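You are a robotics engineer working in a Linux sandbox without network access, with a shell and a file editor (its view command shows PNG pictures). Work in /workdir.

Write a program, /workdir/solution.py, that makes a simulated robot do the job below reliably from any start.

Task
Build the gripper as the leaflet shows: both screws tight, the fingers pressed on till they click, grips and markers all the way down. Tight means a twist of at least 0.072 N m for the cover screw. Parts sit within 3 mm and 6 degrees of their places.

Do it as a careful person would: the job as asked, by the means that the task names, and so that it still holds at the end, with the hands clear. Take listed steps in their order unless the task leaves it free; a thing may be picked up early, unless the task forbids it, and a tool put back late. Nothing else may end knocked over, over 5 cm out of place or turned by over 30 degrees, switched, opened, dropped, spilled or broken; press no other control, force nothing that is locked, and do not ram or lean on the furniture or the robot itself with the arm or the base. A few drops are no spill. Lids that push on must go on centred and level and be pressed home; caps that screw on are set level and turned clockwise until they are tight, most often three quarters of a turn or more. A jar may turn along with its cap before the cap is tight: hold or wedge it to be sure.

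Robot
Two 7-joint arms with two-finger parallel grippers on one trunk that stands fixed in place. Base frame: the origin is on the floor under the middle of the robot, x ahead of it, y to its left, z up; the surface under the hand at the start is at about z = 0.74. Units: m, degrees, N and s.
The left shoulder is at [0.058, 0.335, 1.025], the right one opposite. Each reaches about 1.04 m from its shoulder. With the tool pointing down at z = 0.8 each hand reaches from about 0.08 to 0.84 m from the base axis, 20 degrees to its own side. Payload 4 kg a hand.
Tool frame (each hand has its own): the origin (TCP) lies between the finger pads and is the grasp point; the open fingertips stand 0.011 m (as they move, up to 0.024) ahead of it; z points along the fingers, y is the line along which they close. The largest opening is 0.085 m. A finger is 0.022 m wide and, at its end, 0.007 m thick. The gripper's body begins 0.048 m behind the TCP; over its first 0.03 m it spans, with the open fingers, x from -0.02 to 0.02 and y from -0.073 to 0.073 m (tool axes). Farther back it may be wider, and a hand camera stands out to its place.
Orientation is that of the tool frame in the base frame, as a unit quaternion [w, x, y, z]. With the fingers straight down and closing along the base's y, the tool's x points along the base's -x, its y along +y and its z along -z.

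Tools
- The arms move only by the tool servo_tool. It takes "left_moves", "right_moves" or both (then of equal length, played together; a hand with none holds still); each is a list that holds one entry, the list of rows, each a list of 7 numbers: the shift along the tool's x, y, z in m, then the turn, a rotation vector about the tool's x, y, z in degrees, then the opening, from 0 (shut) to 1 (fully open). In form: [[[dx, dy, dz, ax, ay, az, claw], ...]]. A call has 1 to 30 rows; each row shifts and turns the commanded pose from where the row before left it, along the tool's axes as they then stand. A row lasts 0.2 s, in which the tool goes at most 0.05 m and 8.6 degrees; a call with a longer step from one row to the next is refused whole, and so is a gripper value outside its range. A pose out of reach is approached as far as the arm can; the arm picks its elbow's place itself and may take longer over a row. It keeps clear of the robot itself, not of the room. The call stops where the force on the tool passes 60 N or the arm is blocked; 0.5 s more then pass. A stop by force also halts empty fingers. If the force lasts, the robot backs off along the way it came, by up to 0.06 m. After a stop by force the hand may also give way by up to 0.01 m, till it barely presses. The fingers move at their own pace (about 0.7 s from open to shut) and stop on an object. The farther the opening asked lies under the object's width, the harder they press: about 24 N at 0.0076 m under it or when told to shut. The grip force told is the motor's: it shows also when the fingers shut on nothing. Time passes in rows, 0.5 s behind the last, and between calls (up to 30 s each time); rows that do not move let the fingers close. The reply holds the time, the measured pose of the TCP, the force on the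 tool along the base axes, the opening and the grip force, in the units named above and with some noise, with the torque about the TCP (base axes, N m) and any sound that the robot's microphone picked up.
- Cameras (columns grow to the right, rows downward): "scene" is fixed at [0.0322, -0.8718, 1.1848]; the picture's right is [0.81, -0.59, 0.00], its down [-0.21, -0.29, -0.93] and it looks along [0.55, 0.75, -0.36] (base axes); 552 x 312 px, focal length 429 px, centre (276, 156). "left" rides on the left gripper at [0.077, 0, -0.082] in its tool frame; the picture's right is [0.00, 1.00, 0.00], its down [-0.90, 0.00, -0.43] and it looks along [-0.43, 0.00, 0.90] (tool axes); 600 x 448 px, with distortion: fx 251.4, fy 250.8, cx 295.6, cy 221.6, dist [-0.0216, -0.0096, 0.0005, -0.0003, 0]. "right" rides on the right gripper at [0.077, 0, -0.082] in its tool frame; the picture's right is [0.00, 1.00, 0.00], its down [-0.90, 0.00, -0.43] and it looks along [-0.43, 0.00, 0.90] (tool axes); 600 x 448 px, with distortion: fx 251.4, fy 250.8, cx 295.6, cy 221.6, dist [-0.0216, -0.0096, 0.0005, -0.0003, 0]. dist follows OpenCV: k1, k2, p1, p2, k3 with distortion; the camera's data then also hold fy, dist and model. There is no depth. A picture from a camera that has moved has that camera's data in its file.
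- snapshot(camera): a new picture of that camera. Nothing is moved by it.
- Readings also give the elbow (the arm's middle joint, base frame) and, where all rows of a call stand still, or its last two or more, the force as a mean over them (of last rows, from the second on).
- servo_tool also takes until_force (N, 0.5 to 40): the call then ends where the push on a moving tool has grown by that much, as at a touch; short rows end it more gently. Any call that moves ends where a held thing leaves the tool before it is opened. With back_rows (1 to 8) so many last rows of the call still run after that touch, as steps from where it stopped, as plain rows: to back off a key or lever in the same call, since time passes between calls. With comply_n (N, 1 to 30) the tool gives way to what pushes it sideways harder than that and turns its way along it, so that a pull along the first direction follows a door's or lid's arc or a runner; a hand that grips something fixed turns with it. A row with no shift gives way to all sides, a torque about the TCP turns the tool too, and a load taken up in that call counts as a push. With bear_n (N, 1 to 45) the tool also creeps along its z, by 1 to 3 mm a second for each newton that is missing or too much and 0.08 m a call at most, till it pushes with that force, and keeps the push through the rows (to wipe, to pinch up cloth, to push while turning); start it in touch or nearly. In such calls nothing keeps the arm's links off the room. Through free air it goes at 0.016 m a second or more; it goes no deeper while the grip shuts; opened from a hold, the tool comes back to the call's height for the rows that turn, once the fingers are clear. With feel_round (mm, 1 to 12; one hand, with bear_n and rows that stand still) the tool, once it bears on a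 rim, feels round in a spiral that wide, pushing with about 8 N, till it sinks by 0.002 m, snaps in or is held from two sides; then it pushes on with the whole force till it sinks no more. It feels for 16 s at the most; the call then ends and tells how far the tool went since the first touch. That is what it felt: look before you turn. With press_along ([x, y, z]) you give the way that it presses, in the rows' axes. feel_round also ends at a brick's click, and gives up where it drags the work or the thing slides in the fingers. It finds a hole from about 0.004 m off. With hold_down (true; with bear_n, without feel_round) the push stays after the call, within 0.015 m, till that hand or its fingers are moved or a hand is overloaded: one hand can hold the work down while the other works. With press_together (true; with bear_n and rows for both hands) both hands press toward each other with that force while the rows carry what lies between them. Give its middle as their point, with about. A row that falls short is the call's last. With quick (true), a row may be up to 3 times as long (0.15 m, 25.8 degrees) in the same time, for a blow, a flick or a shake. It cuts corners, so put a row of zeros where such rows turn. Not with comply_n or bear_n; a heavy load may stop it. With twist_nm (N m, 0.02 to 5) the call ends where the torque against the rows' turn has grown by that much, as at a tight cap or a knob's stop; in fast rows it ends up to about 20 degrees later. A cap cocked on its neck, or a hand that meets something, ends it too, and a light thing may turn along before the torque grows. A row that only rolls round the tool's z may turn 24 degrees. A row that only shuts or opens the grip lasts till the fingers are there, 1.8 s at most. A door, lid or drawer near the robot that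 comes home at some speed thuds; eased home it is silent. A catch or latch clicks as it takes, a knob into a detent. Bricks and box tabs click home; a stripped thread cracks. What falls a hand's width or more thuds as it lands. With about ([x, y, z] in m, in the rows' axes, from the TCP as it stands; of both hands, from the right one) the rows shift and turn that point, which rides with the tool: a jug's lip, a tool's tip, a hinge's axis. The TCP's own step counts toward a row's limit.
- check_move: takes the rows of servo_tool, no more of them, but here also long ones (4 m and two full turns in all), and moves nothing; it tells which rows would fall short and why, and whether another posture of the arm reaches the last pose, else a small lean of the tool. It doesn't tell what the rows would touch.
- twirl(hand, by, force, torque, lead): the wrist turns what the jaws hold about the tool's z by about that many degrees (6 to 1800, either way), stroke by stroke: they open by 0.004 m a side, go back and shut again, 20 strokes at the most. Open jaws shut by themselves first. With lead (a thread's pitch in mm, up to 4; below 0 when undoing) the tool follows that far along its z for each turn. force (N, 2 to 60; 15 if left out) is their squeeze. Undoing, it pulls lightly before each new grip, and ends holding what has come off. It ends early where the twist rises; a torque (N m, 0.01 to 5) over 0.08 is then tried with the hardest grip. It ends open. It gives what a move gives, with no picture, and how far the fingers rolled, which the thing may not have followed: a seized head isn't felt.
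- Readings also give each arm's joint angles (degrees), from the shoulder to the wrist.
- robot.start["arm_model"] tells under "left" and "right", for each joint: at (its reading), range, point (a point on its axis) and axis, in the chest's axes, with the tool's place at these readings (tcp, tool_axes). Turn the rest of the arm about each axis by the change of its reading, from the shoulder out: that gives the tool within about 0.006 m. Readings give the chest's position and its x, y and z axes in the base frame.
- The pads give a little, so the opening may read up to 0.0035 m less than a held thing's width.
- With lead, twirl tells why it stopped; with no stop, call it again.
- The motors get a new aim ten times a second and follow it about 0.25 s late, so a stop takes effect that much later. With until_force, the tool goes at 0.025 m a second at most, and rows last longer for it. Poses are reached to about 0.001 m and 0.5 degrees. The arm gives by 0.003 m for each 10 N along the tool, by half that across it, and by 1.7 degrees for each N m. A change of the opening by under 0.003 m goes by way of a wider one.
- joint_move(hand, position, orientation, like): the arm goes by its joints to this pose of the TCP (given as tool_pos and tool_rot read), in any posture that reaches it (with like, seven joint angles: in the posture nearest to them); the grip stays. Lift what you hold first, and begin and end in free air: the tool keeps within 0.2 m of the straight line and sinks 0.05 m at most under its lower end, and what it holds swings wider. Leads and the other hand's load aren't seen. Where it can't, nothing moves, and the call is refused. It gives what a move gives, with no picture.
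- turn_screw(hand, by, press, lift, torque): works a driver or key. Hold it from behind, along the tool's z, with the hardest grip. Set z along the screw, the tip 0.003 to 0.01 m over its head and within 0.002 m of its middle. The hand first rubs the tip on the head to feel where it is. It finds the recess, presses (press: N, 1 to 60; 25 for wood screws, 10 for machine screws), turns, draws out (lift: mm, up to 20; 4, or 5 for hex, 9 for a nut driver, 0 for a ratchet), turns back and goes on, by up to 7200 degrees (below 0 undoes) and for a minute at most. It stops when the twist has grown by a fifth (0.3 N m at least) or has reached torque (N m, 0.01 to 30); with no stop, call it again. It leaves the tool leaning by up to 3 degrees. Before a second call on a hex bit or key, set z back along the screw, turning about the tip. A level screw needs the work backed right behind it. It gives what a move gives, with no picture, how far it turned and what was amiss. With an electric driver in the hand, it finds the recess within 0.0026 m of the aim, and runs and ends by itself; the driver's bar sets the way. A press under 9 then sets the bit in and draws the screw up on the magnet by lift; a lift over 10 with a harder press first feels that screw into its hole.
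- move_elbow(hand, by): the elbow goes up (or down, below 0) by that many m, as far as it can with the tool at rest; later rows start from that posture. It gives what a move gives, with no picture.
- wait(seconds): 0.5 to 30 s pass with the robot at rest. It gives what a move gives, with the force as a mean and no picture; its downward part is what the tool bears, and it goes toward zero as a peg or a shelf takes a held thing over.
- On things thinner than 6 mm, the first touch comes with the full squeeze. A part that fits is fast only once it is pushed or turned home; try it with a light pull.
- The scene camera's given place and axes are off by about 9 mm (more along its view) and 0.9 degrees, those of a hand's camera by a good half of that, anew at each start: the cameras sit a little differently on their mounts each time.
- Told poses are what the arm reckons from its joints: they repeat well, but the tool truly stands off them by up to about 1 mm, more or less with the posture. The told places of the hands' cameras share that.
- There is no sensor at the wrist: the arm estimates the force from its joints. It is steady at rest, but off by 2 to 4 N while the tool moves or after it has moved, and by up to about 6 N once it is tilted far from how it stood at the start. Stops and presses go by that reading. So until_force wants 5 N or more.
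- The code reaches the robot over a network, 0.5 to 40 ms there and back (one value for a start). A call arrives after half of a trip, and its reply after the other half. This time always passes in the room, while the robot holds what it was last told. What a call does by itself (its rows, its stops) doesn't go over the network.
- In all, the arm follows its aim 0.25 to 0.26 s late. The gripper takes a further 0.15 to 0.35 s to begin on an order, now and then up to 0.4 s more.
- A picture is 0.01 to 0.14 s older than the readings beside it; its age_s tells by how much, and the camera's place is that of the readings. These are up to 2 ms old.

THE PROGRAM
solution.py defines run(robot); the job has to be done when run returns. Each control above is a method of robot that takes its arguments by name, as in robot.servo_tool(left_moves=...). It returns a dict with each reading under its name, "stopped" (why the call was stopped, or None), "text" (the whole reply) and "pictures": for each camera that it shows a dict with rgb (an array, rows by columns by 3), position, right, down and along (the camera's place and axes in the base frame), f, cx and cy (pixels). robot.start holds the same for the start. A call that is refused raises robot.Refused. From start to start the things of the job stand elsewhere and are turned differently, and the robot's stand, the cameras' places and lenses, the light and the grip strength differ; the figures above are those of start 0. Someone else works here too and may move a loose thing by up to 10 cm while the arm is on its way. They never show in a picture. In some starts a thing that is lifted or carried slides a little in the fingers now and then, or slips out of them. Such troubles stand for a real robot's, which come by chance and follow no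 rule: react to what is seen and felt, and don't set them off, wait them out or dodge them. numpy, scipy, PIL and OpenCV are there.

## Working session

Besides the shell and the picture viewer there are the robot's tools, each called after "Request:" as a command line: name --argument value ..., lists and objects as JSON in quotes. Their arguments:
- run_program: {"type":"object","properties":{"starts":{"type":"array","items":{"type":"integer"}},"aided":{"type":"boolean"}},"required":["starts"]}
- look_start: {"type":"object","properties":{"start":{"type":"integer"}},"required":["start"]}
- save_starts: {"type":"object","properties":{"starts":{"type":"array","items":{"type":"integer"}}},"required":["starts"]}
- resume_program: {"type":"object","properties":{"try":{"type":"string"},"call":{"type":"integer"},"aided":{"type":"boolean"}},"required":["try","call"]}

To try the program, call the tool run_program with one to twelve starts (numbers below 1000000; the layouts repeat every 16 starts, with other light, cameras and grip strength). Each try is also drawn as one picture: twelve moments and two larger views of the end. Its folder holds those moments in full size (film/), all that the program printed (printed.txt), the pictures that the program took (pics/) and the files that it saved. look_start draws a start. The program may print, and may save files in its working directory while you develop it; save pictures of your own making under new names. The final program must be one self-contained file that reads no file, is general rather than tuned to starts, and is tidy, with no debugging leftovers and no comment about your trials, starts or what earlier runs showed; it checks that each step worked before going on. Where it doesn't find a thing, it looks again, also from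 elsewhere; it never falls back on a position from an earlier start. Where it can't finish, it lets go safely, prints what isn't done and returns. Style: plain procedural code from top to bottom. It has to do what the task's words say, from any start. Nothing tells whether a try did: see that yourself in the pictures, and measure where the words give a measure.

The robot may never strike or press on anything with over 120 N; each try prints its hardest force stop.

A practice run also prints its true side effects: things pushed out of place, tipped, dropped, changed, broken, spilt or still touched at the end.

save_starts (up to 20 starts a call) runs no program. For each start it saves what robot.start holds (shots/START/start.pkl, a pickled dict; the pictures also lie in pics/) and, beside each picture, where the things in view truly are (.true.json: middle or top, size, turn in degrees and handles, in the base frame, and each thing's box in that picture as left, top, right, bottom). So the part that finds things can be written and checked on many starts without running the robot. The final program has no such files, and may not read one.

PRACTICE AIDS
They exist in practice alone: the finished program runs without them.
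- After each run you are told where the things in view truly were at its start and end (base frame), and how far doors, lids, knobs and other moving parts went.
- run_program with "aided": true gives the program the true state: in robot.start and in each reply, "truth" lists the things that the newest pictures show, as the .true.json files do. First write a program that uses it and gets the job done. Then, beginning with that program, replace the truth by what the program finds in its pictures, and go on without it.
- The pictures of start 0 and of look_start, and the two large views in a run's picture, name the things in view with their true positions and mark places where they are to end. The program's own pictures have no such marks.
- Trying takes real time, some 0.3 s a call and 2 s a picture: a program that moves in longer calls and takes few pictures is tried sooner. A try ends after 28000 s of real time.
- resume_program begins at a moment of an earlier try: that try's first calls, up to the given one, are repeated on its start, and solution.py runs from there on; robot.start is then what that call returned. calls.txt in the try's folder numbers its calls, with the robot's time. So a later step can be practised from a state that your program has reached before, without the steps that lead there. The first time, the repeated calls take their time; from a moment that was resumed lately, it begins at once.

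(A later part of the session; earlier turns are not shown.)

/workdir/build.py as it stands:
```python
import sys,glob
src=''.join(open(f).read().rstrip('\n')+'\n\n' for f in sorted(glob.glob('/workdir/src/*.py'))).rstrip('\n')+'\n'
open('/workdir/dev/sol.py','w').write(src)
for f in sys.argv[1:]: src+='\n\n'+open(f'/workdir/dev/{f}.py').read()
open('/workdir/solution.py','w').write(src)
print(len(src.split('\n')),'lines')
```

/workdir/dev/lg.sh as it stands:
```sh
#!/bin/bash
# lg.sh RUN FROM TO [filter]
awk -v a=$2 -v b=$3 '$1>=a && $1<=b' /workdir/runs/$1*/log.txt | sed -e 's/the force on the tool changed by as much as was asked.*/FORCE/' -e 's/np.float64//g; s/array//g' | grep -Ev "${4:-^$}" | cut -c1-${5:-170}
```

```bash
cd /workdir; dev/lg.sh 050_start28 200 900 'cal|work|confirm housing|out of reach|roll|between|width' 150 | cut -c1-135
```

```text
200 hold rack sup 0.71 d -0.47 0.06 -0.92 -0.10 -0.62 -0.00 | at -0.67 0.06 43.97 -127.02 127.03 -0.78
203 hold rack sup 0.82 d -0.05 0.02 -0.09 -0.02 -0.16 -0.05 | at -0.72 0.08 43.87 -126.90 127.01 -0.98
208 entry -0.31 -0.24 11.40 -0.04 0.31 -0.07 F [-0.3, -0.7, -2.0]
209    > stopped in row 14 (left hand): FORCE
209 down 0.07 -0.26 1.50 -0.04 0.19 -0.07 F [-0.5, -0.7, -0.2]
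215 inspect rack sup 0.78 d 0.79 -0.45 1.54 -0.43 0.29 -0.02 | at 35.10 0.45 43.84 -0.46 -0.68 179.98
215 ========= add cover t 358.3 cpu 243 MB 301
215 plan cover 1.4868 ('right', (0.058, 0.08), 0)
218 confirm cover sup 0.97 d 0.57 0.59 0.42 0.22 -0.24 0.07 | at 588.01 33.12 740.06 0.36 0.01 95.54
228 hold cover sup 0.89 d -0.19 0.02 -0.47 0.04 -0.26 0.14 | at -0.53 0.02 21.90 -179.96 -0.23 -0.33
231 hold cover sup 0.86 d 0.05 -0.02 -0.14 -0.01 0.02 0.04 | at -0.48 -0.00 21.75 -179.97 -0.29 -0.31
236 entry -0.58 0.28 25.10 0.18 0.02 -0.11 F [0.6, 0.7, -0.7]
237    > stopped in row 26 (right hand): FORCE
237 down 0.49 0.22 0.80 0.18 0.02 -0.11 F [-0.1, -0.1, 0.5]
243 inspect cover sup 0.90 d 0.54 0.35 0.10 -0.07 -0.31 -0.05 | at 0.54 0.35 52.80 -0.07 -0.31 -0.05
243 ========= square_cover  t 396.4 cpu 246 MB 301
248 pushed [ 7.98786e+01 -5.09000e-01  6.54701e+01  1.00000e+03] [0.6, 3.9, 0.8]
253 pushed [-8.41288e+01 -3.93400e-01  6.50760e+01  1.00000e+03] [0.4, -3.1, 0.5]
261 ========= add screw t 423.6 cpu 247 MB 301
261 plan screw 2.0375 ('right', (0.0089, 0.030899999999999997), 0)
263 confirm screw sup 0.68 d 0.16 0.86 0.12 -0.34 0.02 -15.21 | at 418.53 -419.23 738.84 -0.29 -0.80 -14.93
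277    > stopped in row 13 (right hand): FORCE
277 down 0.54 -0.43 0.65 -0.13 0.06 0.02 F [0.7, 0.5, 1.1]
278 screw [-9.937e-01  2.292e-01 -5.000e-04] 0.95215005
281 hole [-0.0999 -0.0044 -0.    ] 0.5548259
282 entry -0.25 0.00 13.41 -0.13 0.06 0.02 F [-0.7, 3.1, 0.2]
283 down -0.55 0.20 9.71 -0.13 0.06 0.02 F [0.8, 1.1, 0.2]
288 entry -0.15 0.41 5.71 -0.13 0.06 0.02 F [1.1, 1.3, -1.2]
289 down 0.46 -0.39 0.71 -0.13 0.06 0.02 F [1.1, 1.4, -0.8]
290 down 0.52 -0.54 0.71 -0.21 -0.02 0.02 F [0.8, -0.1, 3.2]
292 ========= add screw t 464.0 cpu 252 MB 301
292 plan screw 2.1526 ('right', (0.0089, 0.030899999999999997), 0)
294 confirm screw sup 0.69 d -0.46 0.92 -0.67 0.68 0.63 3.35 | at 668.89 -315.60 738.91 -1.02 0.74 3.33
311    > stopped in row 15 (right hand): FORCE
311 down 0.66 0.60 -0.91 0.06 0.09 -0.06 F [-0.9, 0.4, 0.6]
312 screw [-0.1886  0.4055 -0.0013] 1.2368011
315 hole [-0.0399  0.3583  0.0006] 0.61178935
316 entry -0.12 -0.17 12.69 0.06 0.09 -0.06 F [0.6, 0.2, -1.2]
317 down -0.19 0.03 11.38 0.22 0.05 -0.06 F [0.7, 2.0, 3.3]
323 entry -0.19 0.04 13.68 0.22 0.05 -0.06 F [0.9, 1.4, -1.1]
324 down -0.99 -0.47 9.48 0.22 0.05 -0.06 F [-0.6, 1.8, 0.0]
329 entry 0.26 0.31 5.58 0.22 0.05 -0.06 F [-0.8, 0.9, -2.2]
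330 down 0.56 0.11 3.58 0.22 0.05 -0.06 F [0.6, 0.8, 3.7]
334 entry -0.74 -0.50 4.89 0.22 0.05 -0.06 F [1.1, 0.2, -1.0]
335 down -0.44 -0.40 3.58 0.22 0.05 -0.06 F [-0.5, -0.3, 4.2]
337 entry 0.73 0.31 4.78 0.06 0.09 -0.06 F [0.8, -0.6, -1.5]
338 down 1.36 0.21 3.78 0.22 0.05 -0.06 F [1.1, -0.8, 2.2]
344 entry -0.87 0.40 4.29 0.06 0.09 -0.06 F [2.1, -0.1, -1.0]
345 down -0.65 0.40 3.68 0.22 0.05 -0.06 F [1.2, -1.0, 1.9]
348 entry 0.26 -0.59 5.18 0.22 0.05 -0.06 F [0.7, 1.6, -1.6]
349 down 0.33 -0.70 1.39 0.06 0.09 -0.06 F [1.5, 1.4, -1.3]
350 down -0.39 -1.82 0.39 0.06 0.09 -0.06 F [1.4, 0.9, 2.2]
352 ========= drive  t 530.7 cpu 257 MB 301
354 confirm screwdriver sup 0.60 d -0.69 -1.48 0.44 -0.51 -0.07 0.50 | at 534.05 -457.03 747.77 -17.49 85.40 18.67
361 meet 0.875 [0.9, inf, 0.9, (4.7), 0.9, inf, 0.9, inf]
363 hold screwdriver sup 0.55 d 0.65 0.12 -0.10 -1.68 -0.11 0.02 | at 138.93 0.12 19.76 -1.28 -92.84 1.37
365 offered screwdriver sup 0.27 d -0.06 1.98 2.01 0.79 0.22 -0.01 | at 416.80 -252.89 976.82 -65.51 68.46 71.48
372 hold screwdriver sup 0.45 d 4.74 -2.49 -0.74 0.85 1.39 0.01 | at 5.40 -2.49 184.06 126.91 -126.88 -2.70
374    > stopped in row 8 (left hand): FORCE
374 down 1.12 0.06 4.63 0.03 -0.36 0.16 F [-0.5, -0.6, 0.9]
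375 tip screwdriver sup 0.61 d -1.61 -0.68 0.05 0.17 0.38 -0.01 | at 3.92 -3.24 188.74 126.78 -126.78 -3.31
380 error [-0.2739 -0.7445  0.    ]
387    > stopped in row 28 (left hand): the torque grew by the amount asked; the commanded pose is now the measured one
390 along housing sup 0.69 d -0.30 -0.42 0.45 -0.32 -0.18 -0.01 | at 389.39 -10.07 737.68 -0.09 -0.41 89.86
392 along housing sup 0.68 d -0.54 0.03 0.31 -0.25 -0.08 -0.06 | at 388.95 -10.30 737.54 -0.11 -0.28 89.82
394 along housing sup 0.71 d -0.58 -0.02 0.54 -0.21 -0.19 -0.05 | at 388.99 -10.35 737.77 0.01 -0.34 89.82
430 along housing sup 0.74 d 0.88 -0.91 -0.66 -0.34 -0.51 -0.37 | at 389.89 -8.89 736.57 0.16 -0.69 89.51
442    > stopped in row 10 (left hand): the torque grew by the amount asked; the commanded pose is now the measured one
461 along housing sup 0.72 d -0.65 -3.28 -0.13 -1.77 0.03 -0.46 | at 392.25 -10.42 737.09 -1.39 -1.38 89.41
463 along housing sup 0.71 d -1.18 -1.46 1.45 -0.74 0.56 -0.58 | at 390.44 -10.95 738.68 -1.00 -0.16 89.29
463 tight True 0.0003 0.36
465 ========= drive  t 813.5 cpu 278 MB 301
467 hold screwdriver sup 0.49 d -0.77 2.39 -0.64 -0.82 -0.38 -0.01 | at 2.88 -0.10 188.11 126.55 -126.59 -1.98
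469    > stopped in row 12 (left hand): FORCE
469 down -0.07 0.74 -0.21 0.03 -0.01 -0.16 F [-0.3, 0.1, 0.0]
470 tip screwdriver sup 0.61 d 1.66 -0.11 -0.07 -0.32 0.07 0.02 | at 4.54 -0.21 187.84 126.37 -126.38 -1.70
475 error [-0.3646  0.7229  0.    ]
496    > stopped in row 8 (left hand): the torque grew by the amount asked; the commanded pose is now the measured one
499 along housing sup 0.69 d 1.05 -0.71 -0.78 -0.73 -0.54 -0.27 | at 390.29 -8.66 736.51 -0.11 -0.98 89.48
501 along housing sup 0.75 d 0.46 -0.87 -0.13 -0.53 -0.22 -0.17 | at 390.45 -9.25 737.17 -0.20 -0.57 89.59
508 along housing sup 0.70 d -1.37 -1.02 0.73 -0.74 0.17 -0.05 | at 390.59 -11.08 738.03 -0.67 -0.43 89.71
517 along housing sup 0.69 d -1.33 -0.09 0.50 -0.31 0.60 -0.18 | at 389.66 -11.03 737.80 -0.67 0.24 89.58
536 along housing sup 0.68 d -1.56 -1.34 2.08 -1.46 0.01 -0.41 | at 390.91 -11.27 739.38 -1.12 -1.12 89.34
539 along housing sup 0.70 d -1.49 -0.78 1.14 -0.66 0.22 0.05 | at 390.35 -11.20 738.43 -0.64 -0.34 89.80
547 along housing sup 0.73 d 0.75 0.69 0.04 0.48 -0.77 -0.18 | at 388.89 -8.95 737.34 1.02 -0.22 89.58
550 along housing sup 0.68 d 0.71 -0.84 -0.95 -0.80 -0.50 -0.27 | at 390.42 -9.00 736.34 -0.19 -1.01 89.49
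554 along housing sup 0.68 d -0.66 1.75 0.09 2.55 0.29 0.07 | at 387.83 -10.35 737.39 1.83 2.24 89.81
564    > stopped in row 4 (left hand): the torque grew by the amount asked; the commanded pose is now the measured one
565 along housing sup 0.73 d -0.31 0.19 -0.11 -0.09 -0.13 -0.06 | at 389.38 -10.01 737.19 0.07 -0.16 89.70
567 along housing sup 0.72 d 0.29 0.68 -0.16 0.47 -0.63 -0.13 | at 388.90 -9.41 737.14 0.91 -0.12 89.63
572 along housing sup 0.72 d 0.44 -0.90 -0.60 -0.59 -0.36 -0.19 | at 390.48 -9.26 736.70 -0.14 -0.74 89.57
574 along housing sup 0.73 d -0.10 -1.06 -0.73 -0.59 0.25 0.00 | at 390.63 -9.81 736.57 -0.61 -0.26 89.76
576 along housing sup 0.75 d 0.36 -1.53 -0.61 -0.61 -0.21 -0.19 | at 391.10 -9.35 736.69 -0.27 -0.64 89.56
578 along housing sup 0.70 d -0.01 -1.40 -1.01 -0.57 0.15 -0.26 | at 390.97 -9.71 736.29 -0.52 -0.31 89.50
578 tight True 0.0009 0.51
580 ========= put_back  t 1071.8 cpu 313 MB 301
581 meet 0.7 [0.7, 0.7, (4.6), 0.7, 0.7, (4.5)]
583 hold screwdriver sup 0.59 d 0.52 -0.83 0.92 0.26 0.31 0.02 | at 4.61 -0.36 188.78 126.37 -126.32 -2.33
585 offered screwdriver sup 0.52 d -2.15 1.06 0.50 0.92 0.82 -0.17 | at 419.76 -254.81 976.25 -66.97 67.18 69.76
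592 hold screwdriver sup 0.43 d 0.86 0.35 -0.52 0.39 -0.17 0.12 | at 138.39 0.35 20.11 0.40 -93.21 -0.22
594    > stopped in row 13 (right hand): FORCE
594 set_down screwdriver sup 0.00 d -1.82 -0.03 0.11 0.01 0.11 0.24 | at 534.52 -457.74 748.03 -17.49 85.75 18.81
596 ========= add finger t 1102.1 cpu 314 MB 301
596 plan finger 1.1118 ('left', (0.017, 0.039), 0)
599 confirm finger sup 0.88 d -0.81 0.68 -0.96 0.19 -0.24 0.08 | at 512.78 -178.69 739.45 -0.01 -0.38 -86.22
611 hold finger sup 0.80 d -0.39 0.04 -0.62 -0.16 -0.18 0.04 | at -1.57 0.04 37.40 179.84 0.07 0.62
611 parent rack sup 0.57 d -0.18 0.11 -0.01 0.03 -0.02 0.22 | at -34.90 -0.12 42.29 0.03 -0.02 -0.04
614 hold finger sup 0.87 d -0.17 -0.01 0.21 -0.05 0.10 0.06 | at -1.73 0.03 37.61 179.79 0.17 0.46
614 parent rack sup 0.66 d -0.09 0.01 -0.00 0.02 -0.00 0.03 | at -34.99 -0.11 42.29 0.02 -0.00 -0.01
619 entry -0.25 0.08 15.54 -0.14 -0.01 0.01 F [0.4, -0.4, -0.8]
620    > heard: snap
620 down 0.10 0.11 0.53 -0.06 -0.09 0.01 F [-0.5, -0.1, 5.5]
621 down -0.40 -0.10 0.43 -0.22 -0.09 0.01 F [-4.6, 4.3, 29.4]
627 parent rack sup 0.62 d -0.10 -0.04 -0.00 0.16 -0.07 -0.48 | at -35.10 -0.15 42.28 0.16 -0.07 -0.50
627 inspect finger sup 0.63 d -0.11 -0.06 -0.00 0.26 0.01 -0.34 | at -35.20 -0.21 61.68 0.26 0.01 -0.83
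627 ========= add finger t 1149.3 cpu 320 MB 301
627 plan finger inf None
629 confirm finger sup 0.74 d 0.79 1.61 -0.40 0.62 -0.50 0.26 | at 711.79 37.30 739.05 0.41 -0.06 23.93
641 hold finger sup 0.73 d -0.05 -0.10 -0.95 0.18 -0.28 0.29 | at -6.12 -0.10 36.37 -178.22 -0.41 -23.61
643    > stopped in row 10 (left hand): FORCE
643 set_down finger sup 0.00 d 0.00 0.00 1.40 0.02 -0.20 0.00 | at 521.28 -0.14 740.40 0.02 -0.20 -0.26
645 plan finger 0.7864 ('right', (0.017, 0.039), 0)
648 confirm finger sup 0.91 d 0.36 0.28 0.43 0.07 -0.04 -0.38 | at 521.64 0.14 739.43 0.07 -0.04 -0.64
657 hold finger sup 0.85 d -0.21 0.01 -0.77 -0.09 -0.16 -0.00 | at -0.75 0.01 36.85 179.91 -0.00 0.14
657 parent rack sup 0.68 d 0.44 0.27 -0.01 0.09 0.03 0.01 | at 34.66 0.17 42.29 -0.05 0.14 179.99
660 hold finger sup 0.83 d -0.02 -0.01 0.13 -0.03 0.16 0.06 | at -0.77 0.01 36.98 179.88 0.10 -0.11
660 parent rack sup 0.70 d 0.09 0.01 -0.01 0.10 0.14 -0.01 | at 34.57 0.17 42.28 -0.22 0.15 179.98
663 entry 0.04 0.01 16.00 -0.25 0.20 0.19 F [-0.7, 1.7, -1.1]
664    > stopped in row 7 (right hand): FORCE
664 down -0.26 -0.60 12.70 -0.25 0.20 0.19 F [-2.4, 0.2, 0.9]
665    > heard: snap
665    > stopped in row 24 (right hand): FORCE
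665 down -0.38 -0.43 0.70 -0.25 0.04 0.19 F [-0.9, 0.6, 0.8]
671 parent rack sup 0.76 d -0.40 -0.21 -0.02 0.11 0.17 0.28 | at 34.97 0.38 42.26 0.27 -0.17 -179.74
671 inspect finger sup 0.80 d -0.08 -0.16 -0.47 0.15 0.08 0.33 | at 35.05 0.55 61.20 0.12 -0.24 -179.41
671 ========= add grip t 1216.2 cpu 328 MB 322
671 plan grip 3.9375 ('right', (0.02, 0.041999999999999996), 0)
673 confirm grip sup 0.84 d 1.63 -0.97 -0.20 -0.25 -0.02 -0.55 | at 725.92 -105.11 739.84 -0.26 -0.17 91.04
685 hold grip sup 0.81 d -0.05 0.02 0.34 0.05 -0.15 -0.04 | at -0.31 0.02 30.45 0.07 179.84 0.07
685 parent rack sup 0.77 d 0.34 0.30 0.01 -0.05 0.05 0.19 | at -34.76 0.14 42.30 -0.05 0.05 -0.31
688 hold grip sup 0.74 d 0.19 0.01 -0.05 0.03 0.39 0.02 | at -0.12 0.03 30.40 -0.03 -179.77 -0.12
688 parent rack sup 0.78 d -0.19 -0.00 0.02 -0.11 0.12 -0.15 | at -34.94 0.14 42.32 -0.11 0.12 -0.46
689 entry -0.19 0.02 19.89 0.16 0.06 0.06 F [-1.8, 0.8, 0.3]
690    > stopped in row 8 (right hand): FORCE
690 down 0.31 -0.06 16.09 0.16 0.06 0.14 F [-0.9, 2.4, 0.7]
691    > stopped in row 9 (right hand): FORCE
691 down 0.61 0.24 15.69 0.16 0.06 0.14 F [-0.5, 1.8, 1.1]
692    > the right tool went since the first touch: [0.0002, 0.0001, -0.0162]
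692    > stopped in row 2 (right hand): it sank and bears again, or is held from two sides; the commanded pose is now the measured one
692 felt 0.18 0.24 -0.40 0.88 0.31 0.22 F [-2.0, -0.3, 1.0]
693    > stopped in row 10 (right hand): FORCE
693 down 0.28 0.24 -0.40 0.88 0.31 0.22 F [-2.1, -0.1, 0.9]
699 parent rack sup 0.79 d -0.07 -0.28 0.01 0.00 0.07 0.01 | at -35.01 -0.14 42.32 0.00 0.07 -0.45
699 inspect grip sup 0.82 d 0.03 -0.08 0.27 -0.15 -0.06 -0.07 | at -32.75 -0.24 98.00 -0.15 -0.06 -0.52
699 ========= add grip t 1259.2 cpu 335 MB 329
699 plan grip inf None
702 confirm grip sup 0.77 d 0.63 0.74 -0.48 -0.02 0.82 -0.52 | at 806.82 109.26 739.20 -0.06 0.42 32.22
711 hold grip sup 0.62 d -0.20 -0.06 -1.28 -0.05 -0.45 0.06 | at -9.45 -0.06 26.57 -110.33 110.19 -29.83
713    > stopped in row 8 (left hand): FORCE
713 set_down grip sup 0.00 d 0.00 0.00 1.98 0.03 0.35 -0.00 | at 499.71 -9.47 740.98 0.12 0.34 -29.97
716 plan grip 1.2914 ('right', (0.02, 0.041999999999999996), 0)
719 confirm grip sup 0.82 d 0.71 0.68 0.85 0.27 -0.21 -0.74 | at 500.67 -9.23 739.85 0.21 -0.28 -30.71
731 hold grip sup 0.59 d -0.08 -0.03 -0.46 0.01 -0.17 -0.07 | at -0.88 -0.03 29.65 -179.99 0.11 0.16
731 parent rack sup 0.69 d -0.05 0.24 -0.01 0.07 0.09 -0.02 | at 35.02 0.14 42.26 0.14 -0.11 -179.76
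734 hold grip sup 0.72 d -0.02 -0.01 0.05 0.02 0.01 -0.05 | at -0.89 -0.04 29.70 -179.97 0.19 0.18
734 parent rack sup 0.73 d -0.02 0.06 0.02 0.16 0.07 0.04 | at 35.04 0.08 42.27 0.12 -0.25 -179.72
739 entry -0.71 -0.22 19.31 -0.12 0.04 0.20 F [-1.5, 0.8, 1.6]
740    > stopped in row 9 (right hand): FORCE
740 down -0.36 -0.26 16.81 -0.20 -0.04 0.20 F [-1.4, 1.7, 0.1]
741    > stopped in row 10 (right hand): FORCE
741 down -1.23 0.12 16.92 -0.04 0.28 0.20 F [-1.7, -1.5, 0.9]
742    > the right tool went since the first touch: [-0.0008, -0.0022, -0.0163]
742    > stopped in row 2 (right hand): it sank and bears again, or is held from two sides; the commanded pose is now the measured one
742 felt 1.92 -0.85 0.41 -0.20 -0.20 0.20 F [-1.4, 0.6, -0.6]
743    > stopped in row 10 (right hand): FORCE
743 down 1.42 0.25 0.11 -0.20 -0.20 0.20 F [-0.4, 1.1, 1.2]
749 parent rack sup 0.83 d 0.34 0.30 0.04 0.04 -0.22 0.04 | at 34.70 -0.22 42.31 -0.35 -0.07 -179.68
749 inspect grip sup 0.89 d 0.27 0.10 1.36 0.03 -0.00 0.32 | at 32.20 -0.34 99.07 -0.01 -0.05 -179.36
749 ========= add marker t 1337.4 cpu 343 MB 337
749 plan marker 3.4688 ('right', (0.018000000000000002, 0.04), 0)
752 confirm marker sup 0.94 d 0.12 0.32 -0.01 0.97 -1.32 177.60 | at 611.79 -149.51 739.42 -0.26 0.48 169.08
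752 TROUBLE the marker needs another grasp @ insist add fetch pick grasp
755 plan marker 3.7618 ('right', (0.018000000000000002, 0.04), 0)
757 confirm marker sup 0.96 d 0.18 0.24 -0.16 1.44 -0.02 -178.41 | at 671.51 -76.92 739.60 0.26 -0.07 -175.08
757 TROUBLE the marker needs another grasp @ insist add fetch pick grasp
759 plan marker 4.2777 ('right', (0.018000000000000002, 0.04), 0)
761 confirm marker sup 0.94 d 0.07 -1.87 0.18 -0.29 0.37 0.09 | at 671.28 -75.07 739.78 0.81 0.40 -174.98
773 hold marker sup 0.44 d 0.21 0.02 1.33 0.01 0.21 0.04 | at 0.89 0.02 32.14 0.07 -179.75 -0.01
773 parent rack sup 0.79 d -0.10 0.08 0.00 0.08 0.05 0.41 | at -35.11 -0.06 42.33 0.08 0.05 -0.04
776 hold marker sup 0.66 d -0.36 -0.00 -0.70 0.09 -1.67 -0.08 | at 0.52 0.02 31.44 0.05 178.58 0.15
776 parent rack sup 0.78 d 0.30 -0.07 0.03 0.08 0.07 -0.05 | at -34.81 -0.12 42.36 0.08 0.07 -0.09
781 entry 0.29 0.56 10.63 -0.16 -0.06 -0.16 F [-0.8, 1.0, -0.2]
782 down -0.63 0.39 -1.16 -0.08 0.02 -0.16 F [-0.2, 0.4, 0.9]
783    > stopped in row 7 (right hand): FORCE
783 down -0.70 0.33 -1.17 0.01 -0.22 -0.16 F [-0.6, 1.7, 2.1]
784 parent rack sup 0.64 d -0.37 -0.02 -0.05 -0.04 0.23 0.64 | at -35.18 -0.14 42.30 -0.04 0.23 0.55
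786 parent rack sup 0.64 d -0.08 -0.12 -0.07 0.08 0.14 0.05 | at -35.26 -0.26 42.23 0.08 0.14 0.60
788 parent rack sup 0.64 d 0.12 -0.03 -0.11 0.11 0.10 -0.02 | at -35.14 -0.29 42.13 0.11 0.10 0.58
790 parent rack sup 0.74 d -0.96 0.15 -0.09 -0.04 0.16 0.08 | at -36.10 -0.15 42.03 -0.04 0.16 0.66
796 parent rack sup 0.89 d -0.71 0.01 0.09 -0.05 0.20 -0.05 | at -36.81 -0.15 42.12 -0.05 0.20 0.61
796 inspect marker sup 0.94 d 0.06 -0.11 0.26 -0.23 0.29 -1.08 | at -57.85 -0.49 75.38 -0.23 0.28 -0.47
796 ========= add marker t 1414.7 cpu 363 MB 344
797 plan marker 4.5279 ('right', (0.018000000000000002, 0.04), 0)
800 confirm marker sup 0.96 d 0.23 -0.02 0.46 -0.01 -0.50 0.15 | at 611.57 -149.45 739.88 0.47 0.39 169.23
808 hold marker sup 0.86 d 0.24 -0.03 -0.93 0.01 0.46 0.04 | at -2.63 -0.03 28.79 -179.99 -0.06 0.51
808 parent rack sup 0.76 d 0.26 -0.19 -0.02 -0.16 -0.04 -0.26 | at 34.44 -0.03 42.30 -0.07 0.25 -179.94
811 hold marker sup 0.93 d 0.20 0.00 0.01 -0.04 0.53 0.11 | at -2.43 -0.03 28.80 179.97 0.24 -1.35
811 parent rack sup 0.77 d 0.17 -0.06 -0.03 -0.16 -0.01 0.10 | at 34.27 0.03 42.26 -0.02 0.25 -179.84
816 entry -0.08 -0.15 10.02 0.25 0.12 -0.37 F [-1.3, 0.7, 0.1]
817    > stopped in row 8 (right hand): FORCE
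817 down 0.12 0.05 7.32 0.25 0.12 -0.37 F [-2.5, 1.8, 1.4]
818    > stopped in row 16 (right hand): FORCE
818 down 0.35 -0.00 0.41 0.17 0.04 -0.20 F [-0.8, 0.6, 1.3]
819 parent rack sup 0.80 d -1.20 -0.11 -0.20 0.08 0.20 0.86 | at 35.47 0.14 42.06 0.32 -0.12 -178.98
821 parent rack sup 0.84 d 0.41 -0.03 -0.18 0.07 0.14 -0.11 | at 35.06 0.16 41.88 0.23 -0.11 -179.09
823 parent rack sup 0.85 d -1.51 -0.02 0.08 0.05 0.09 -0.50 | at 36.57 0.20 41.97 0.14 -0.07 -179.59
825 parent rack sup 0.89 d 0.30 -0.03 -0.05 0.02 0.01 0.02 | at 36.27 0.23 41.91 0.02 -0.03 -179.57
831 parent rack sup 0.85 d 0.68 -0.03 -0.11 -0.20 -0.15 0.15 | at 35.58 0.25 41.81 -0.24 0.32 -179.41
831 inspect marker sup 0.92 d 0.55 -0.11 0.68 -0.22 -0.20 -0.13 | at 57.23 0.36 75.49 -0.22 -0.20 0.46
831 ========= stand_clear  t 1475.5 cpu 383 MB 351
832 END t 1480.8 cpu 383
```

```bash
cd /workdir; python build.py h_base
```

```text
2120 lines
```

Request:
run_program --starts '[29,30]'

```text
start 29: the program ran to its end; ended at 1617 s after 875 calls; force stops 0; side effects: none; picture: runs/052_start29/film.png
truly, at the start (base frame, m): gripper housing middle [0.666, -0.072, 0.766], turned -67.0 degrees; servo middle [0.57, 0.306, 0.762], turned -87.0 degrees; pinion middle [0.557, 0.022, 0.745], turned -78.0 degrees; jaw rack middle [0.522, -0.183, 0.757], turned -12.0 degrees; jaw rack middle [0.581, -0.387, 0.756], turned 171.0 degrees; slotted cover middle [0.624, 0.138, 0.744], turned -99.0 degrees; finger grip middle [0.78, -0.054, 0.752], turned -31.0 degrees; finger marker middle [0.476, 0.025, 0.747], turned 61.0 degrees; finger grip middle [0.542, 0.132, 0.752], turned 78.0 degrees; finger marker middle [0.676, -0.211, 0.749], turned -106.0 degrees; cover screw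 middle [0.777, -0.203, 0.75], turned 145.0 degrees; cover screw middle [0.575, -0.046, 0.75], turned 164.0 degrees; gripper finger middle [0.672, 0.265, 0.767], turned -123.0 degrees; gripper finger middle [0.711, 0.2, 0.767], turned 112.0 degrees; cross screwdriver middle [0.658, -0.301, 0.755], turned 174.0 degrees
truly, at the end (base frame, m): gripper housing middle [0.374, -0.034, 0.764], turned -99.0 degrees; jaw rack middle [0.369, -0.026, 0.797], turned -99.0 degrees; slotted cover middle [0.373, -0.034, 0.795], turned -99.0 degrees; finger grip middle [0.379, -0.001, 0.848], turned -99.0 degrees; finger marker middle [0.365, -0.091, 0.823], turned 81.0 degrees; finger grip middle [0.368, -0.068, 0.848], turned 81.0 degrees; finger marker middle [0.383, 0.022, 0.823], turned 81.0 degrees; cover screw middle [0.365, -0.094, 0.793], turned 74.0 degrees; gripper finger middle [0.367, -0.081, 0.827], turned 81.0 degrees; gripper finger middle [0.381, 0.012, 0.827], turned -99.0 degrees; rover battery middle [0.559, -0.53, 0.753], turned -90.0 degrees; gear motor middle [0.559, -0.641, 0.751], turned 90.0 degrees; cross screwdriver middle [0.66, -0.302, 0.755], turned 174.0 degrees; rover wheel middle [0.645, -0.641, 0.772], turned 0.0 degrees; rover deck middle [0.699, -0.505, 0.748], turned -90.0 degrees
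The gripper is built.
built 13 calls 875 t 1617 troubles 4 ['106 the fingers did not close on the rack', '489 the screwdriver does not get the screw home', '642 the finger slipped out of the fingers']

start 30: the program ran to its end; ended at 1548 s after 866 calls; force stops 0; side effects: none; picture: runs/052_start30/film.png
truly, at the start (base frame, m): gripper housing middle [0.669, -0.046, 0.766], turned 55.0 degrees; servo middle [0.512, 0.13, 0.762], turned -98.0 degrees; pinion middle [0.566, -0.104, 0.745], turned -166.0 degrees; jaw rack middle [0.561, 0.029, 0.757], turned 103.0 degrees; jaw rack middle [0.458, -0.474, 0.757], turned -95.0 degrees; slotted cover middle [0.427, 0.248, 0.744], turned -23.0 degrees; finger grip middle [0.735, 0.162, 0.752], turned 53.0 degrees; finger marker middle [0.629, -0.229, 0.749], turned 64.0 degrees; finger grip middle [0.732, 0.09, 0.752], turned -112.0 degrees; finger marker middle [0.501, -0.201, 0.749], turned 145.0 degrees; cover screw middle [0.557, 0.1, 0.75], turned 63.0 degrees; cover screw middle [0.644, -0.304, 0.75], turned 27.0 degrees; gripper finger middle [0.652, 0.158, 0.767], turned 160.0 degrees; gripper finger middle [0.506, -0.103, 0.767], turned -7.0 degrees
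truly, at the end (base frame, m): gripper housing middle [0.384, -0.011, 0.764], turned 81.0 degrees; servo middle [0.384, -0.011, 0.768], turned -100.0 degrees; jaw rack middle [0.379, -0.003, 0.797], turned -100.0 degrees; slotted cover middle [0.384, -0.011, 0.795], turned -100.0 degrees; finger grip middle [0.379, -0.044, 0.848], turned -100.0 degrees; finger marker middle [0.394, 0.044, 0.823], turned 81.0 degrees; finger grip middle [0.39, 0.021, 0.848], turned 80.0 degrees; finger marker middle [0.375, -0.067, 0.823], turned 81.0 degrees; cover screw middle [0.394, 0.048, 0.793], turned -40.0 degrees; cover screw middle [0.374, -0.07, 0.793], turned -18.0 degrees; gripper finger middle [0.392, 0.034, 0.827], turned -100.0 degrees; gripper finger middle [0.376, -0.057, 0.827], turned 81.0 degrees; rover battery middle [0.509, -0.58, 0.753], turned -90.0 degrees; rover deck middle [0.649, -0.555, 0.748], turned -90.0 degrees; gear motor middle [0.509, -0.691, 0.751], turned 90.0 degrees; rover wheel middle [0.596, -0.691, 0.772], turned 0.0 degrees
The gripper is built.
built 13 calls 866 t 1548 troubles 5 ['299 the screwdriver slipped out of the fingers', '424 the screwdriver does not get the screw home', '535 the screwdriver does not get the screw home']
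```

```bash
cd /workdir; grep -E "TROUBLE|tight|=====|heard" runs/052_start29/log.txt | cut -c1-150; echo;  grep -E "TROUBLE|tight|=====|heard" runs/052_start30/log.txt | cut -c1-150; dev/lg.sh 052_start30 395 540 'cal|work|confirm housing|out of reach' 170 | cut -c1-150
```

```text
26 ========= add servo t 30.1 cpu 65 MB 293
69 ========= add pinion t 125.3 cpu 68 MB 293
95 ========= add rack t 156.1 cpu 71 MB 293
106 TROUBLE the fingers did not close on the rack @ insist add fetch pick grasp
134 ========= add rack t 208.1 cpu 74 MB 293
203 ========= add cover t 371.2 cpu 203 MB 302
234 ========= square_cover  t 416.8 cpu 206 MB 302
252 ========= add screw t 444.1 cpu 208 MB 302
294 ========= add screw t 494.5 cpu 213 MB 302
329 ========= drive  t 543.4 cpu 219 MB 302
487 tight True 0.0048 0.45
489 TROUBLE the screwdriver does not get the screw home @ insist drive
514 tight True 0.0003 0.38
516 ========= drive  t 946.9 cpu 239 MB 302
611 tight True 0.001 0.32
613 ========= put_back  t 1177.6 cpu 253 MB 302
632 ========= add finger t 1221.2 cpu 254 MB 302
642 TROUBLE the finger slipped out of the fingers @ insist add take_aim travel play
666    > heard: snap
672 ========= add finger t 1283.2 cpu 259 MB 302
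705    > heard: snap
712 ========= add grip t 1353.4 cpu 269 MB 327
742 ========= add grip t 1395.5 cpu 275 MB 334
793 ========= add marker t 1478.2 cpu 285 MB 341
834 ========= add marker t 1538.9 cpu 305 MB 348
838 TROUBLE the marker needs another grasp @ insist add fetch shift_aside pick grasp
874 ========= stand_clear  t 1611.1 cpu 328 MB 355

28 ========= add servo t 46.5 cpu 84 MB 296
88 ========= add pinion t 161.6 cpu 88 MB 296
116 ========= add rack t 194.1 cpu 91 MB 296
141 ========= add rack t 222.9 cpu 94 MB 296
170 ========= add cover t 257.8 cpu 97 MB 296
196 ========= square_cover  t 295.8 cpu 100 MB 296
214 ========= add screw t 322.4 cpu 102 MB 296
251 ========= add screw t 367.6 cpu 108 MB 296
284 ========= drive  t 410.3 cpu 112 MB 296
299 TROUBLE the screwdriver slipped out of the fingers @ insist drive aim_driver hold_driver hand_over meet travel play
422 tight True 0.0038 0.53
424 TROUBLE the screwdriver does not get the screw home @ insist drive
444 tight True 0.0013 0.57
446 ========= drive  t 754.5 cpu 140 MB 296
533 tight True 0.0064 0.43
535 TROUBLE the screwdriver does not get the screw home @ insist drive
556 tight True 0.0017 0.62
558 ========= put_back  t 1013.8 cpu 164 MB 296
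576 ========= add finger t 1052.3 cpu 164 MB 296
586    > heard: thud
586 TROUBLE the finger slipped out of the fingers @ insist add take_aim travel play
608    > heard: snap
614 ========= add finger t 1112.3 cpu 171 MB 310
698    > heard: snap
705 ========= add grip t 1289.2 cpu 198 MB 329
751 ========= add grip t 1364.2 cpu 208 MB 336
802 ========= add marker t 1443.0 cpu 216 MB 343
804 TROUBLE the marker needs another grasp @ insist add fetch pick grasp
837 ========= add marker t 1497.0 cpu 229 MB 351
865 ========= stand_clear  t 1541.6 cpu 240 MB 358
398 roll 25 t 671 q7 -62 tip [59.26 -1.32 65.01] F [0.5, -0.6, 8.0] Tz -0.09 []
399 roll 25 t 672 q7 -39 tip [59.29 -1.23 64.81] F [1.5, -1.1, 7.2] Tz 0.02 []
400 roll 25 t 674 q7 -16 tip [58.94 -1.28 64.91] F [-0.1, -0.8, 6.7] Tz 0.05 []
401 roll 25 t 675 q7 8 tip [58.49 -1.34 65.01] F [1.4, -1.4, 8.1] Tz -0.01 []
402 roll 25 t 677 q7 30 tip [58.52 -1.12 65.01] F [1.6, -2.0, 7.6] Tz 0.05 []
403 roll 25 t 678 q7 53 tip [58.75 -0.58 64.61] F [1.8, -1.0, 7.5] Tz -0.1 []
404 roll 25 t 680 q7 75 tip [58.48 -0.13 64.8 ] F [0.4, 0.8, 7.7] Tz -0.15 []
405 roll 25 t 682 q7 97 tip [58.62 -0.32 64.59] F [0.6, -1.1, 7.7] Tz -0.14 []
406 roll 25 t 683 q7 118 tip [59.25 -0.2  64.59] F [-0.3, 0.2, 7.9] Tz -0.17 []
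407 roll 25 t 685 q7 139 tip [59.44  0.14 64.59] F [2.7, -0.4, 6.8] Tz -0.03 []
409 roll -270 t 693 q7 -107 tip [60.78  2.25 70.79] F [1.5, -0.9, -2.2] Tz -0.04 []
412 roll 25 t 698 q7 -84 tip [59.81 -1.73 64.31] F [1.0, -0.1, 8.6] Tz -0.11 []
413 roll 25 t 699 q7 -61 tip [59.67 -1.97 64.22] F [0.9, -1.2, 7.3] Tz -0.14 []
414 roll 25 t 701 q7 -38 tip [59.01 -1.98 64.12] F [0.6, -0.1, 8.9] Tz -0.11 []
415 roll 25 t 702 q7 -15 tip [58.84 -1.38 64.31] F [1.5, -1.9, 6.0] Tz -0.08 []
416 roll 25 t 704 q7 9 tip [58.13 -1.29 64.12] F [1.9, -1.2, 6.1] Tz 0.0 []
417 roll 25 t 705 q7 31 tip [58.18 -0.83 64.5 ] F [0.8, 0.0, 7.0] Tz 0.15 []
418 along housing sup 0.67 d 0.54 -2.32 -0.19 -1.12 -0.39 -0.30 | at 392.17 -9.51 737.24 -0.54 -1.18 89.82
419 roll 14 t 709 q7 43 tip [57.96 -1.   64.5 ] F [0.2, 1.1, 7.2] Tz 0.29 []
420 along housing sup 0.73 d 0.40 -2.28 -0.36 -1.20 -0.60 -0.36 | at 392.13 -9.65 737.08 -0.45 -1.41 89.77
421 roll 14 t 712 q7 55 tip [58.29 -1.44 64.19] F [1.3, -0.8, 8.4] Tz 0.52 []
422 along housing sup 0.72 d -0.07 -2.10 -0.25 -0.84 -0.31 -0.51 | at 391.95 -10.12 737.18 -0.39 -0.90 89.61
422 tight True 0.0038 0.53
423 roll -5 t 716 q7 52 tip [58.29 -1.63 64.2 ] F [2.5, -2.3, 8.6] Tz -0.06 []
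424 TROUBLE the screwdriver does not get the screw home @ insist drive
428 hold screwdriver sup 0.66 d -0.42 0.09 -0.48 -0.02 -0.26 0.01 | at 0.24 0.13 179.98 -126.89 126.91 -0.51
430    > stopped in row 9 (left hand): FORCE
430 down 0.36 0.03 2.66 0.15 -0.16 -0.28 F [0.6, -2.2, -0.5]
431 tip screwdriver sup 0.54 d -0.78 0.15 0.01 -0.06 0.20 -0.01 | at -0.57 0.27 182.65 -127.02 127.05 -0.36
433 roll 0 t 729 q7 66 tip [59.69 15.21 73.39] F [1.3, -1.1, -2.1] Tz -0.06 []
435 roll -180 t 736 q7 -101 tip [59.55 16.92 73.53] F [-0.2, -0.8, -2.6] Tz 0.02 []
436 error [-0.5894  0.0794  0.    ]
438 roll 0 t 741 q7 -102 tip [60.08 -0.08 72.33] F [0.9, -1.1, -2.3] Tz 0.05 []
440 roll 25 t 744 q7 -79 tip [59.02 -0.11 62.13] F [0.4, -1.9, 5.4] Tz -0.08 []
441 roll 25 t 746 q7 -56 tip [58.76 -0.15 62.04] F [1.7, -1.6, 7.1] Tz -0.05 []
442 roll 25 t 747 q7 -32 tip [58.81 -0.66 61.35] F [1.2, -0.1, 7.9] Tz -0.11 []
443 roll 25 t 749 q7 -10 tip [57.1  -2.59 61.17] F [1.8, -1.7, 7.0] Tz 0.55 []
444 along housing sup 0.71 d 0.75 7.53 -1.04 -0.38 -0.43 -8.32 | at 382.67 -9.41 737.12 0.02 -0.57 81.04
444 tight True 0.0013 0.57
445 roll -5 t 752 q7 -14 tip [58.05 -2.13 61.74] F [2.5, -0.1, 7.2] Tz 0.02 []
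446 ========= drive  t 754.5 cpu 140 MB 296
449 hold screwdriver sup 0.60 d 1.84 -1.26 -0.67 0.45 0.59 0.01 | at 1.50 -0.44 181.98 -127.10 127.11 0.80
451    > stopped in row 9 (left hand): FORCE
451 down 0.50 -0.05 1.63 -0.10 -0.18 0.11 F [2.1, -1.4, 1.0]
452 tip screwdriver sup 0.64 d -0.41 0.79 -0.00 -0.52 0.21 -0.01 | at 1.10 0.34 183.61 127.08 -127.10 -0.45
454 roll 0 t 765 q7 -41 tip [-59.9   16.96  73.31] F [2.5, -1.1, -1.4] Tz -0.02 []
456 roll 180 t 772 q7 120 tip [-61.26  15.87  73.25] F [0.9, -1.4, -2.5] Tz 0.02 []
457 error [ 0.2708 -0.8018  0.    ]
460 roll -270 t 784 q7 -124 tip [-5.994e+01 -5.000e-02  7.276e+01] F [1.0, -0.8, -1.6] Tz 0.05 []
463 roll 270 t 794 q7 116 tip [-60.14  -1.    64.76] F [1.1, -0.6, 7.9] Tz -0.08 []
465 roll -270 t 803 q7 -129 tip [-60.96  -0.82  69.46] F [1.8, -0.6, -2.0] Tz -0.06 []
469 roll 270 t 814 q7 112 tip [-60.37  -0.71  64.06] F [0.5, 0.6, 8.5] Tz -0.07 []
471 roll -270 t 822 q7 -133 tip [-58.78   0.42  69.16] F [1.0, -3.0, -0.6] Tz -0.02 []
475 roll 270 t 834 q7 108 tip [-60.07  -0.58  63.57] F [0.8, -0.2, 7.0] Tz -0.04 []
477 roll -270 t 842 q7 -137 tip [-59.62  -0.29  68.86] F [1.0, -1.2, -1.9] Tz 0.01 []
481 roll 270 t 854 q7 105 tip [-60.19  -0.47  62.96] F [-0.4, 0.8, 7.4] Tz -0.05 []
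483 roll -270 t 862 q7 -140 tip [-59.54   0.17  69.76] F [0.6, -0.3, -3.7] Tz 0.03 []
489 roll 270 t 875 q7 101 tip [-59.88  -0.53  62.27] F [0.9, -0.9, 6.4] Tz 0.15 []
491 roll -270 t 884 q7 -143 tip [-59.8   -0.32  69.66] F [0.3, -1.9, -2.0] Tz 0.05 []
494 roll 270 t 894 q7 98 tip [-60.55  -0.33  61.76] F [1.8, 0.2, 6.6] Tz 0.08 []
496 roll -270 t 903 q7 -146 tip [-60.54  -0.49  68.86] F [2.3, -1.8, -1.8] Tz 0.01 []
499 roll 25 t 908 q7 -123 tip [-60.77  -1.02  61.77] F [0.9, -1.3, 7.4] Tz 0.0 []
500 roll 25 t 909 q7 -100 tip [-60.69  -0.89  61.67] F [-0.6, 0.2, 6.5] Tz -0.06 []
501 roll 25 t 911 q7 -78 tip [-60.91  -0.91  61.67] F [2.2, 2.0, 8.3] Tz 0.07 []
502 roll 25 t 912 q7 -55 tip [-61.01  -0.78  61.67] F [1.0, 0.4, 8.0] Tz -0.03 []
503 roll 25 t 914 q7 -33 tip [-61.06  -0.43  61.66] F [1.5, -0.5, 8.1] Tz -0.02 []
504 roll 25 t 915 q7 -10 tip [-61.23  -0.51  61.57] F [0.9, -1.4, 7.6] Tz -0.14 []
505 roll 25 t 917 q7 12 tip [-60.98  -0.52  61.46] F [1.4, -0.2, 7.4] Tz -0.05 []
506 roll 25 t 918 q7 34 tip [-60.85  -0.69  61.36] F [0.6, -0.8, 6.5] Tz -0.02 []
507 roll 25 t 920 q7 56 tip [-60.61  -0.21  61.26] F [1.1, 0.3, 6.6] Tz 0.04 []
508 roll 25 t 922 q7 78 tip [-60.31  -0.11  61.37] F [0.2, -0.5, 8.6] Tz 0.05 []
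509 roll -180 t 928 q7 -85 tip [-59.21  -0.18  69.56] F [1.9, 0.6, -0.2] Tz -0.04 []
511 roll 25 t 931 q7 -63 tip [-59.91  -0.36  68.56] F [0.9, 0.9, 7.3] Tz 0.01 []
512 roll 25 t 933 q7 -40 tip [-60.08  -0.48  68.36] F [1.1, -0.3, 7.9] Tz 0.1 []
513 roll 25 t 934 q7 -18 tip [-60.12  -1.13  68.26] F [2.2, 0.2, 7.6] Tz -0.22 []
514 roll 25 t 936 q7 4 tip [-60.49  -1.37  68.46] F [0.5, -0.2, 7.5] Tz 0.06 []
515 roll 25 t 937 q7 26 tip [-60.96  -1.47  68.16] F [0.9, -0.8, 5.7] Tz 0.1 []
516 roll 25 t 939 q7 49 tip [-61.55  -1.24  68.26] F [1.5, 0.5, 7.7] Tz 0.0 []
517 roll 25 t 940 q7 71 tip [-61.46  -1.01  67.96] F [2.1, -1.5, 6.3] Tz 0.06 []
518 roll 25 t 942 q7 93 tip [-61.32  -0.87  67.86] F [-0.1, -0.3, 8.1] Tz 0.05 []
519 roll 25 t 944 q7 115 tip [-61.02  -0.29  67.96] F [0.7, 1.0, 6.5] Tz 0.04 []
520 roll 25 t 945 q7 137 tip [-61.33  -0.08  67.86] F [1.8, 0.5, 6.5] Tz -0.1 []
522 roll -270 t 954 q7 -106 tip [-5.972e+01  5.000e-02  6.996e+01] F [1.2, -0.2, -1.8] Tz 0.01 []
524 roll 25 t 957 q7 -83 tip [-61.28  -1.73  67.17] F [0.6, -0.5, 6.7] Tz -0.06 []
525 roll 25 t 959 q7 -60 tip [-61.61  -1.42  67.08] F [1.3, -0.8, 6.5] Tz 0.0 []
526 roll 25 t 960 q7 -38 tip [-61.51  -0.78  66.97] F [1.8, 0.1, 8.4] Tz -0.01 []
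527 roll 25 t 962 q7 -16 tip [-61.51  -0.76  66.97] F [1.3, 0.3, 8.5] Tz 0.08 []
528 roll 25 t 963 q7 6 tip [-62.04  -0.78  66.97] F [1.6, -0.2, 7.8] Tz 0.17 []
529 along housing sup 0.78 d 0.23 2.01 -0.70 2.38 0.37 0.13 | at 380.22 -9.70 737.00 1.69 1.99 81.10
530 roll 14 t 967 q7 18 tip [-62.39  -0.25  66.97] F [0.6, 0.3, 6.5] Tz 0.27 []
531 along housing sup 0.81 d 0.08 -1.52 -0.93 -0.61 0.42 -0.03 | at 383.68 -10.40 736.77 -0.82 -0.07 80.95
532 roll 14 t 970 q7 30 tip [-63.27  -0.65  66.77] F [-0.1, -0.5, 7.6] Tz 0.43 []
533 along housing sup 0.78 d 0.26 -2.02 -0.06 -0.69 -0.33 -0.18 | at 384.20 -10.30 737.64 -0.36 -0.75 80.80
533 tight True 0.0064 0.43
534 roll -5 t 973 q7 27 tip [-63.53  -0.68  66.77] F [-0.2, -1.1, 6.1] Tz -0.11 []
535 TROUBLE the screwdriver does not get the screw home @ insist drive
539 hold screwdriver sup 0.47 d 3.79 -0.69 -1.01 0.24 1.14 -0.02 | at 5.28 0.40 182.59 126.60 -126.66 -1.97
```

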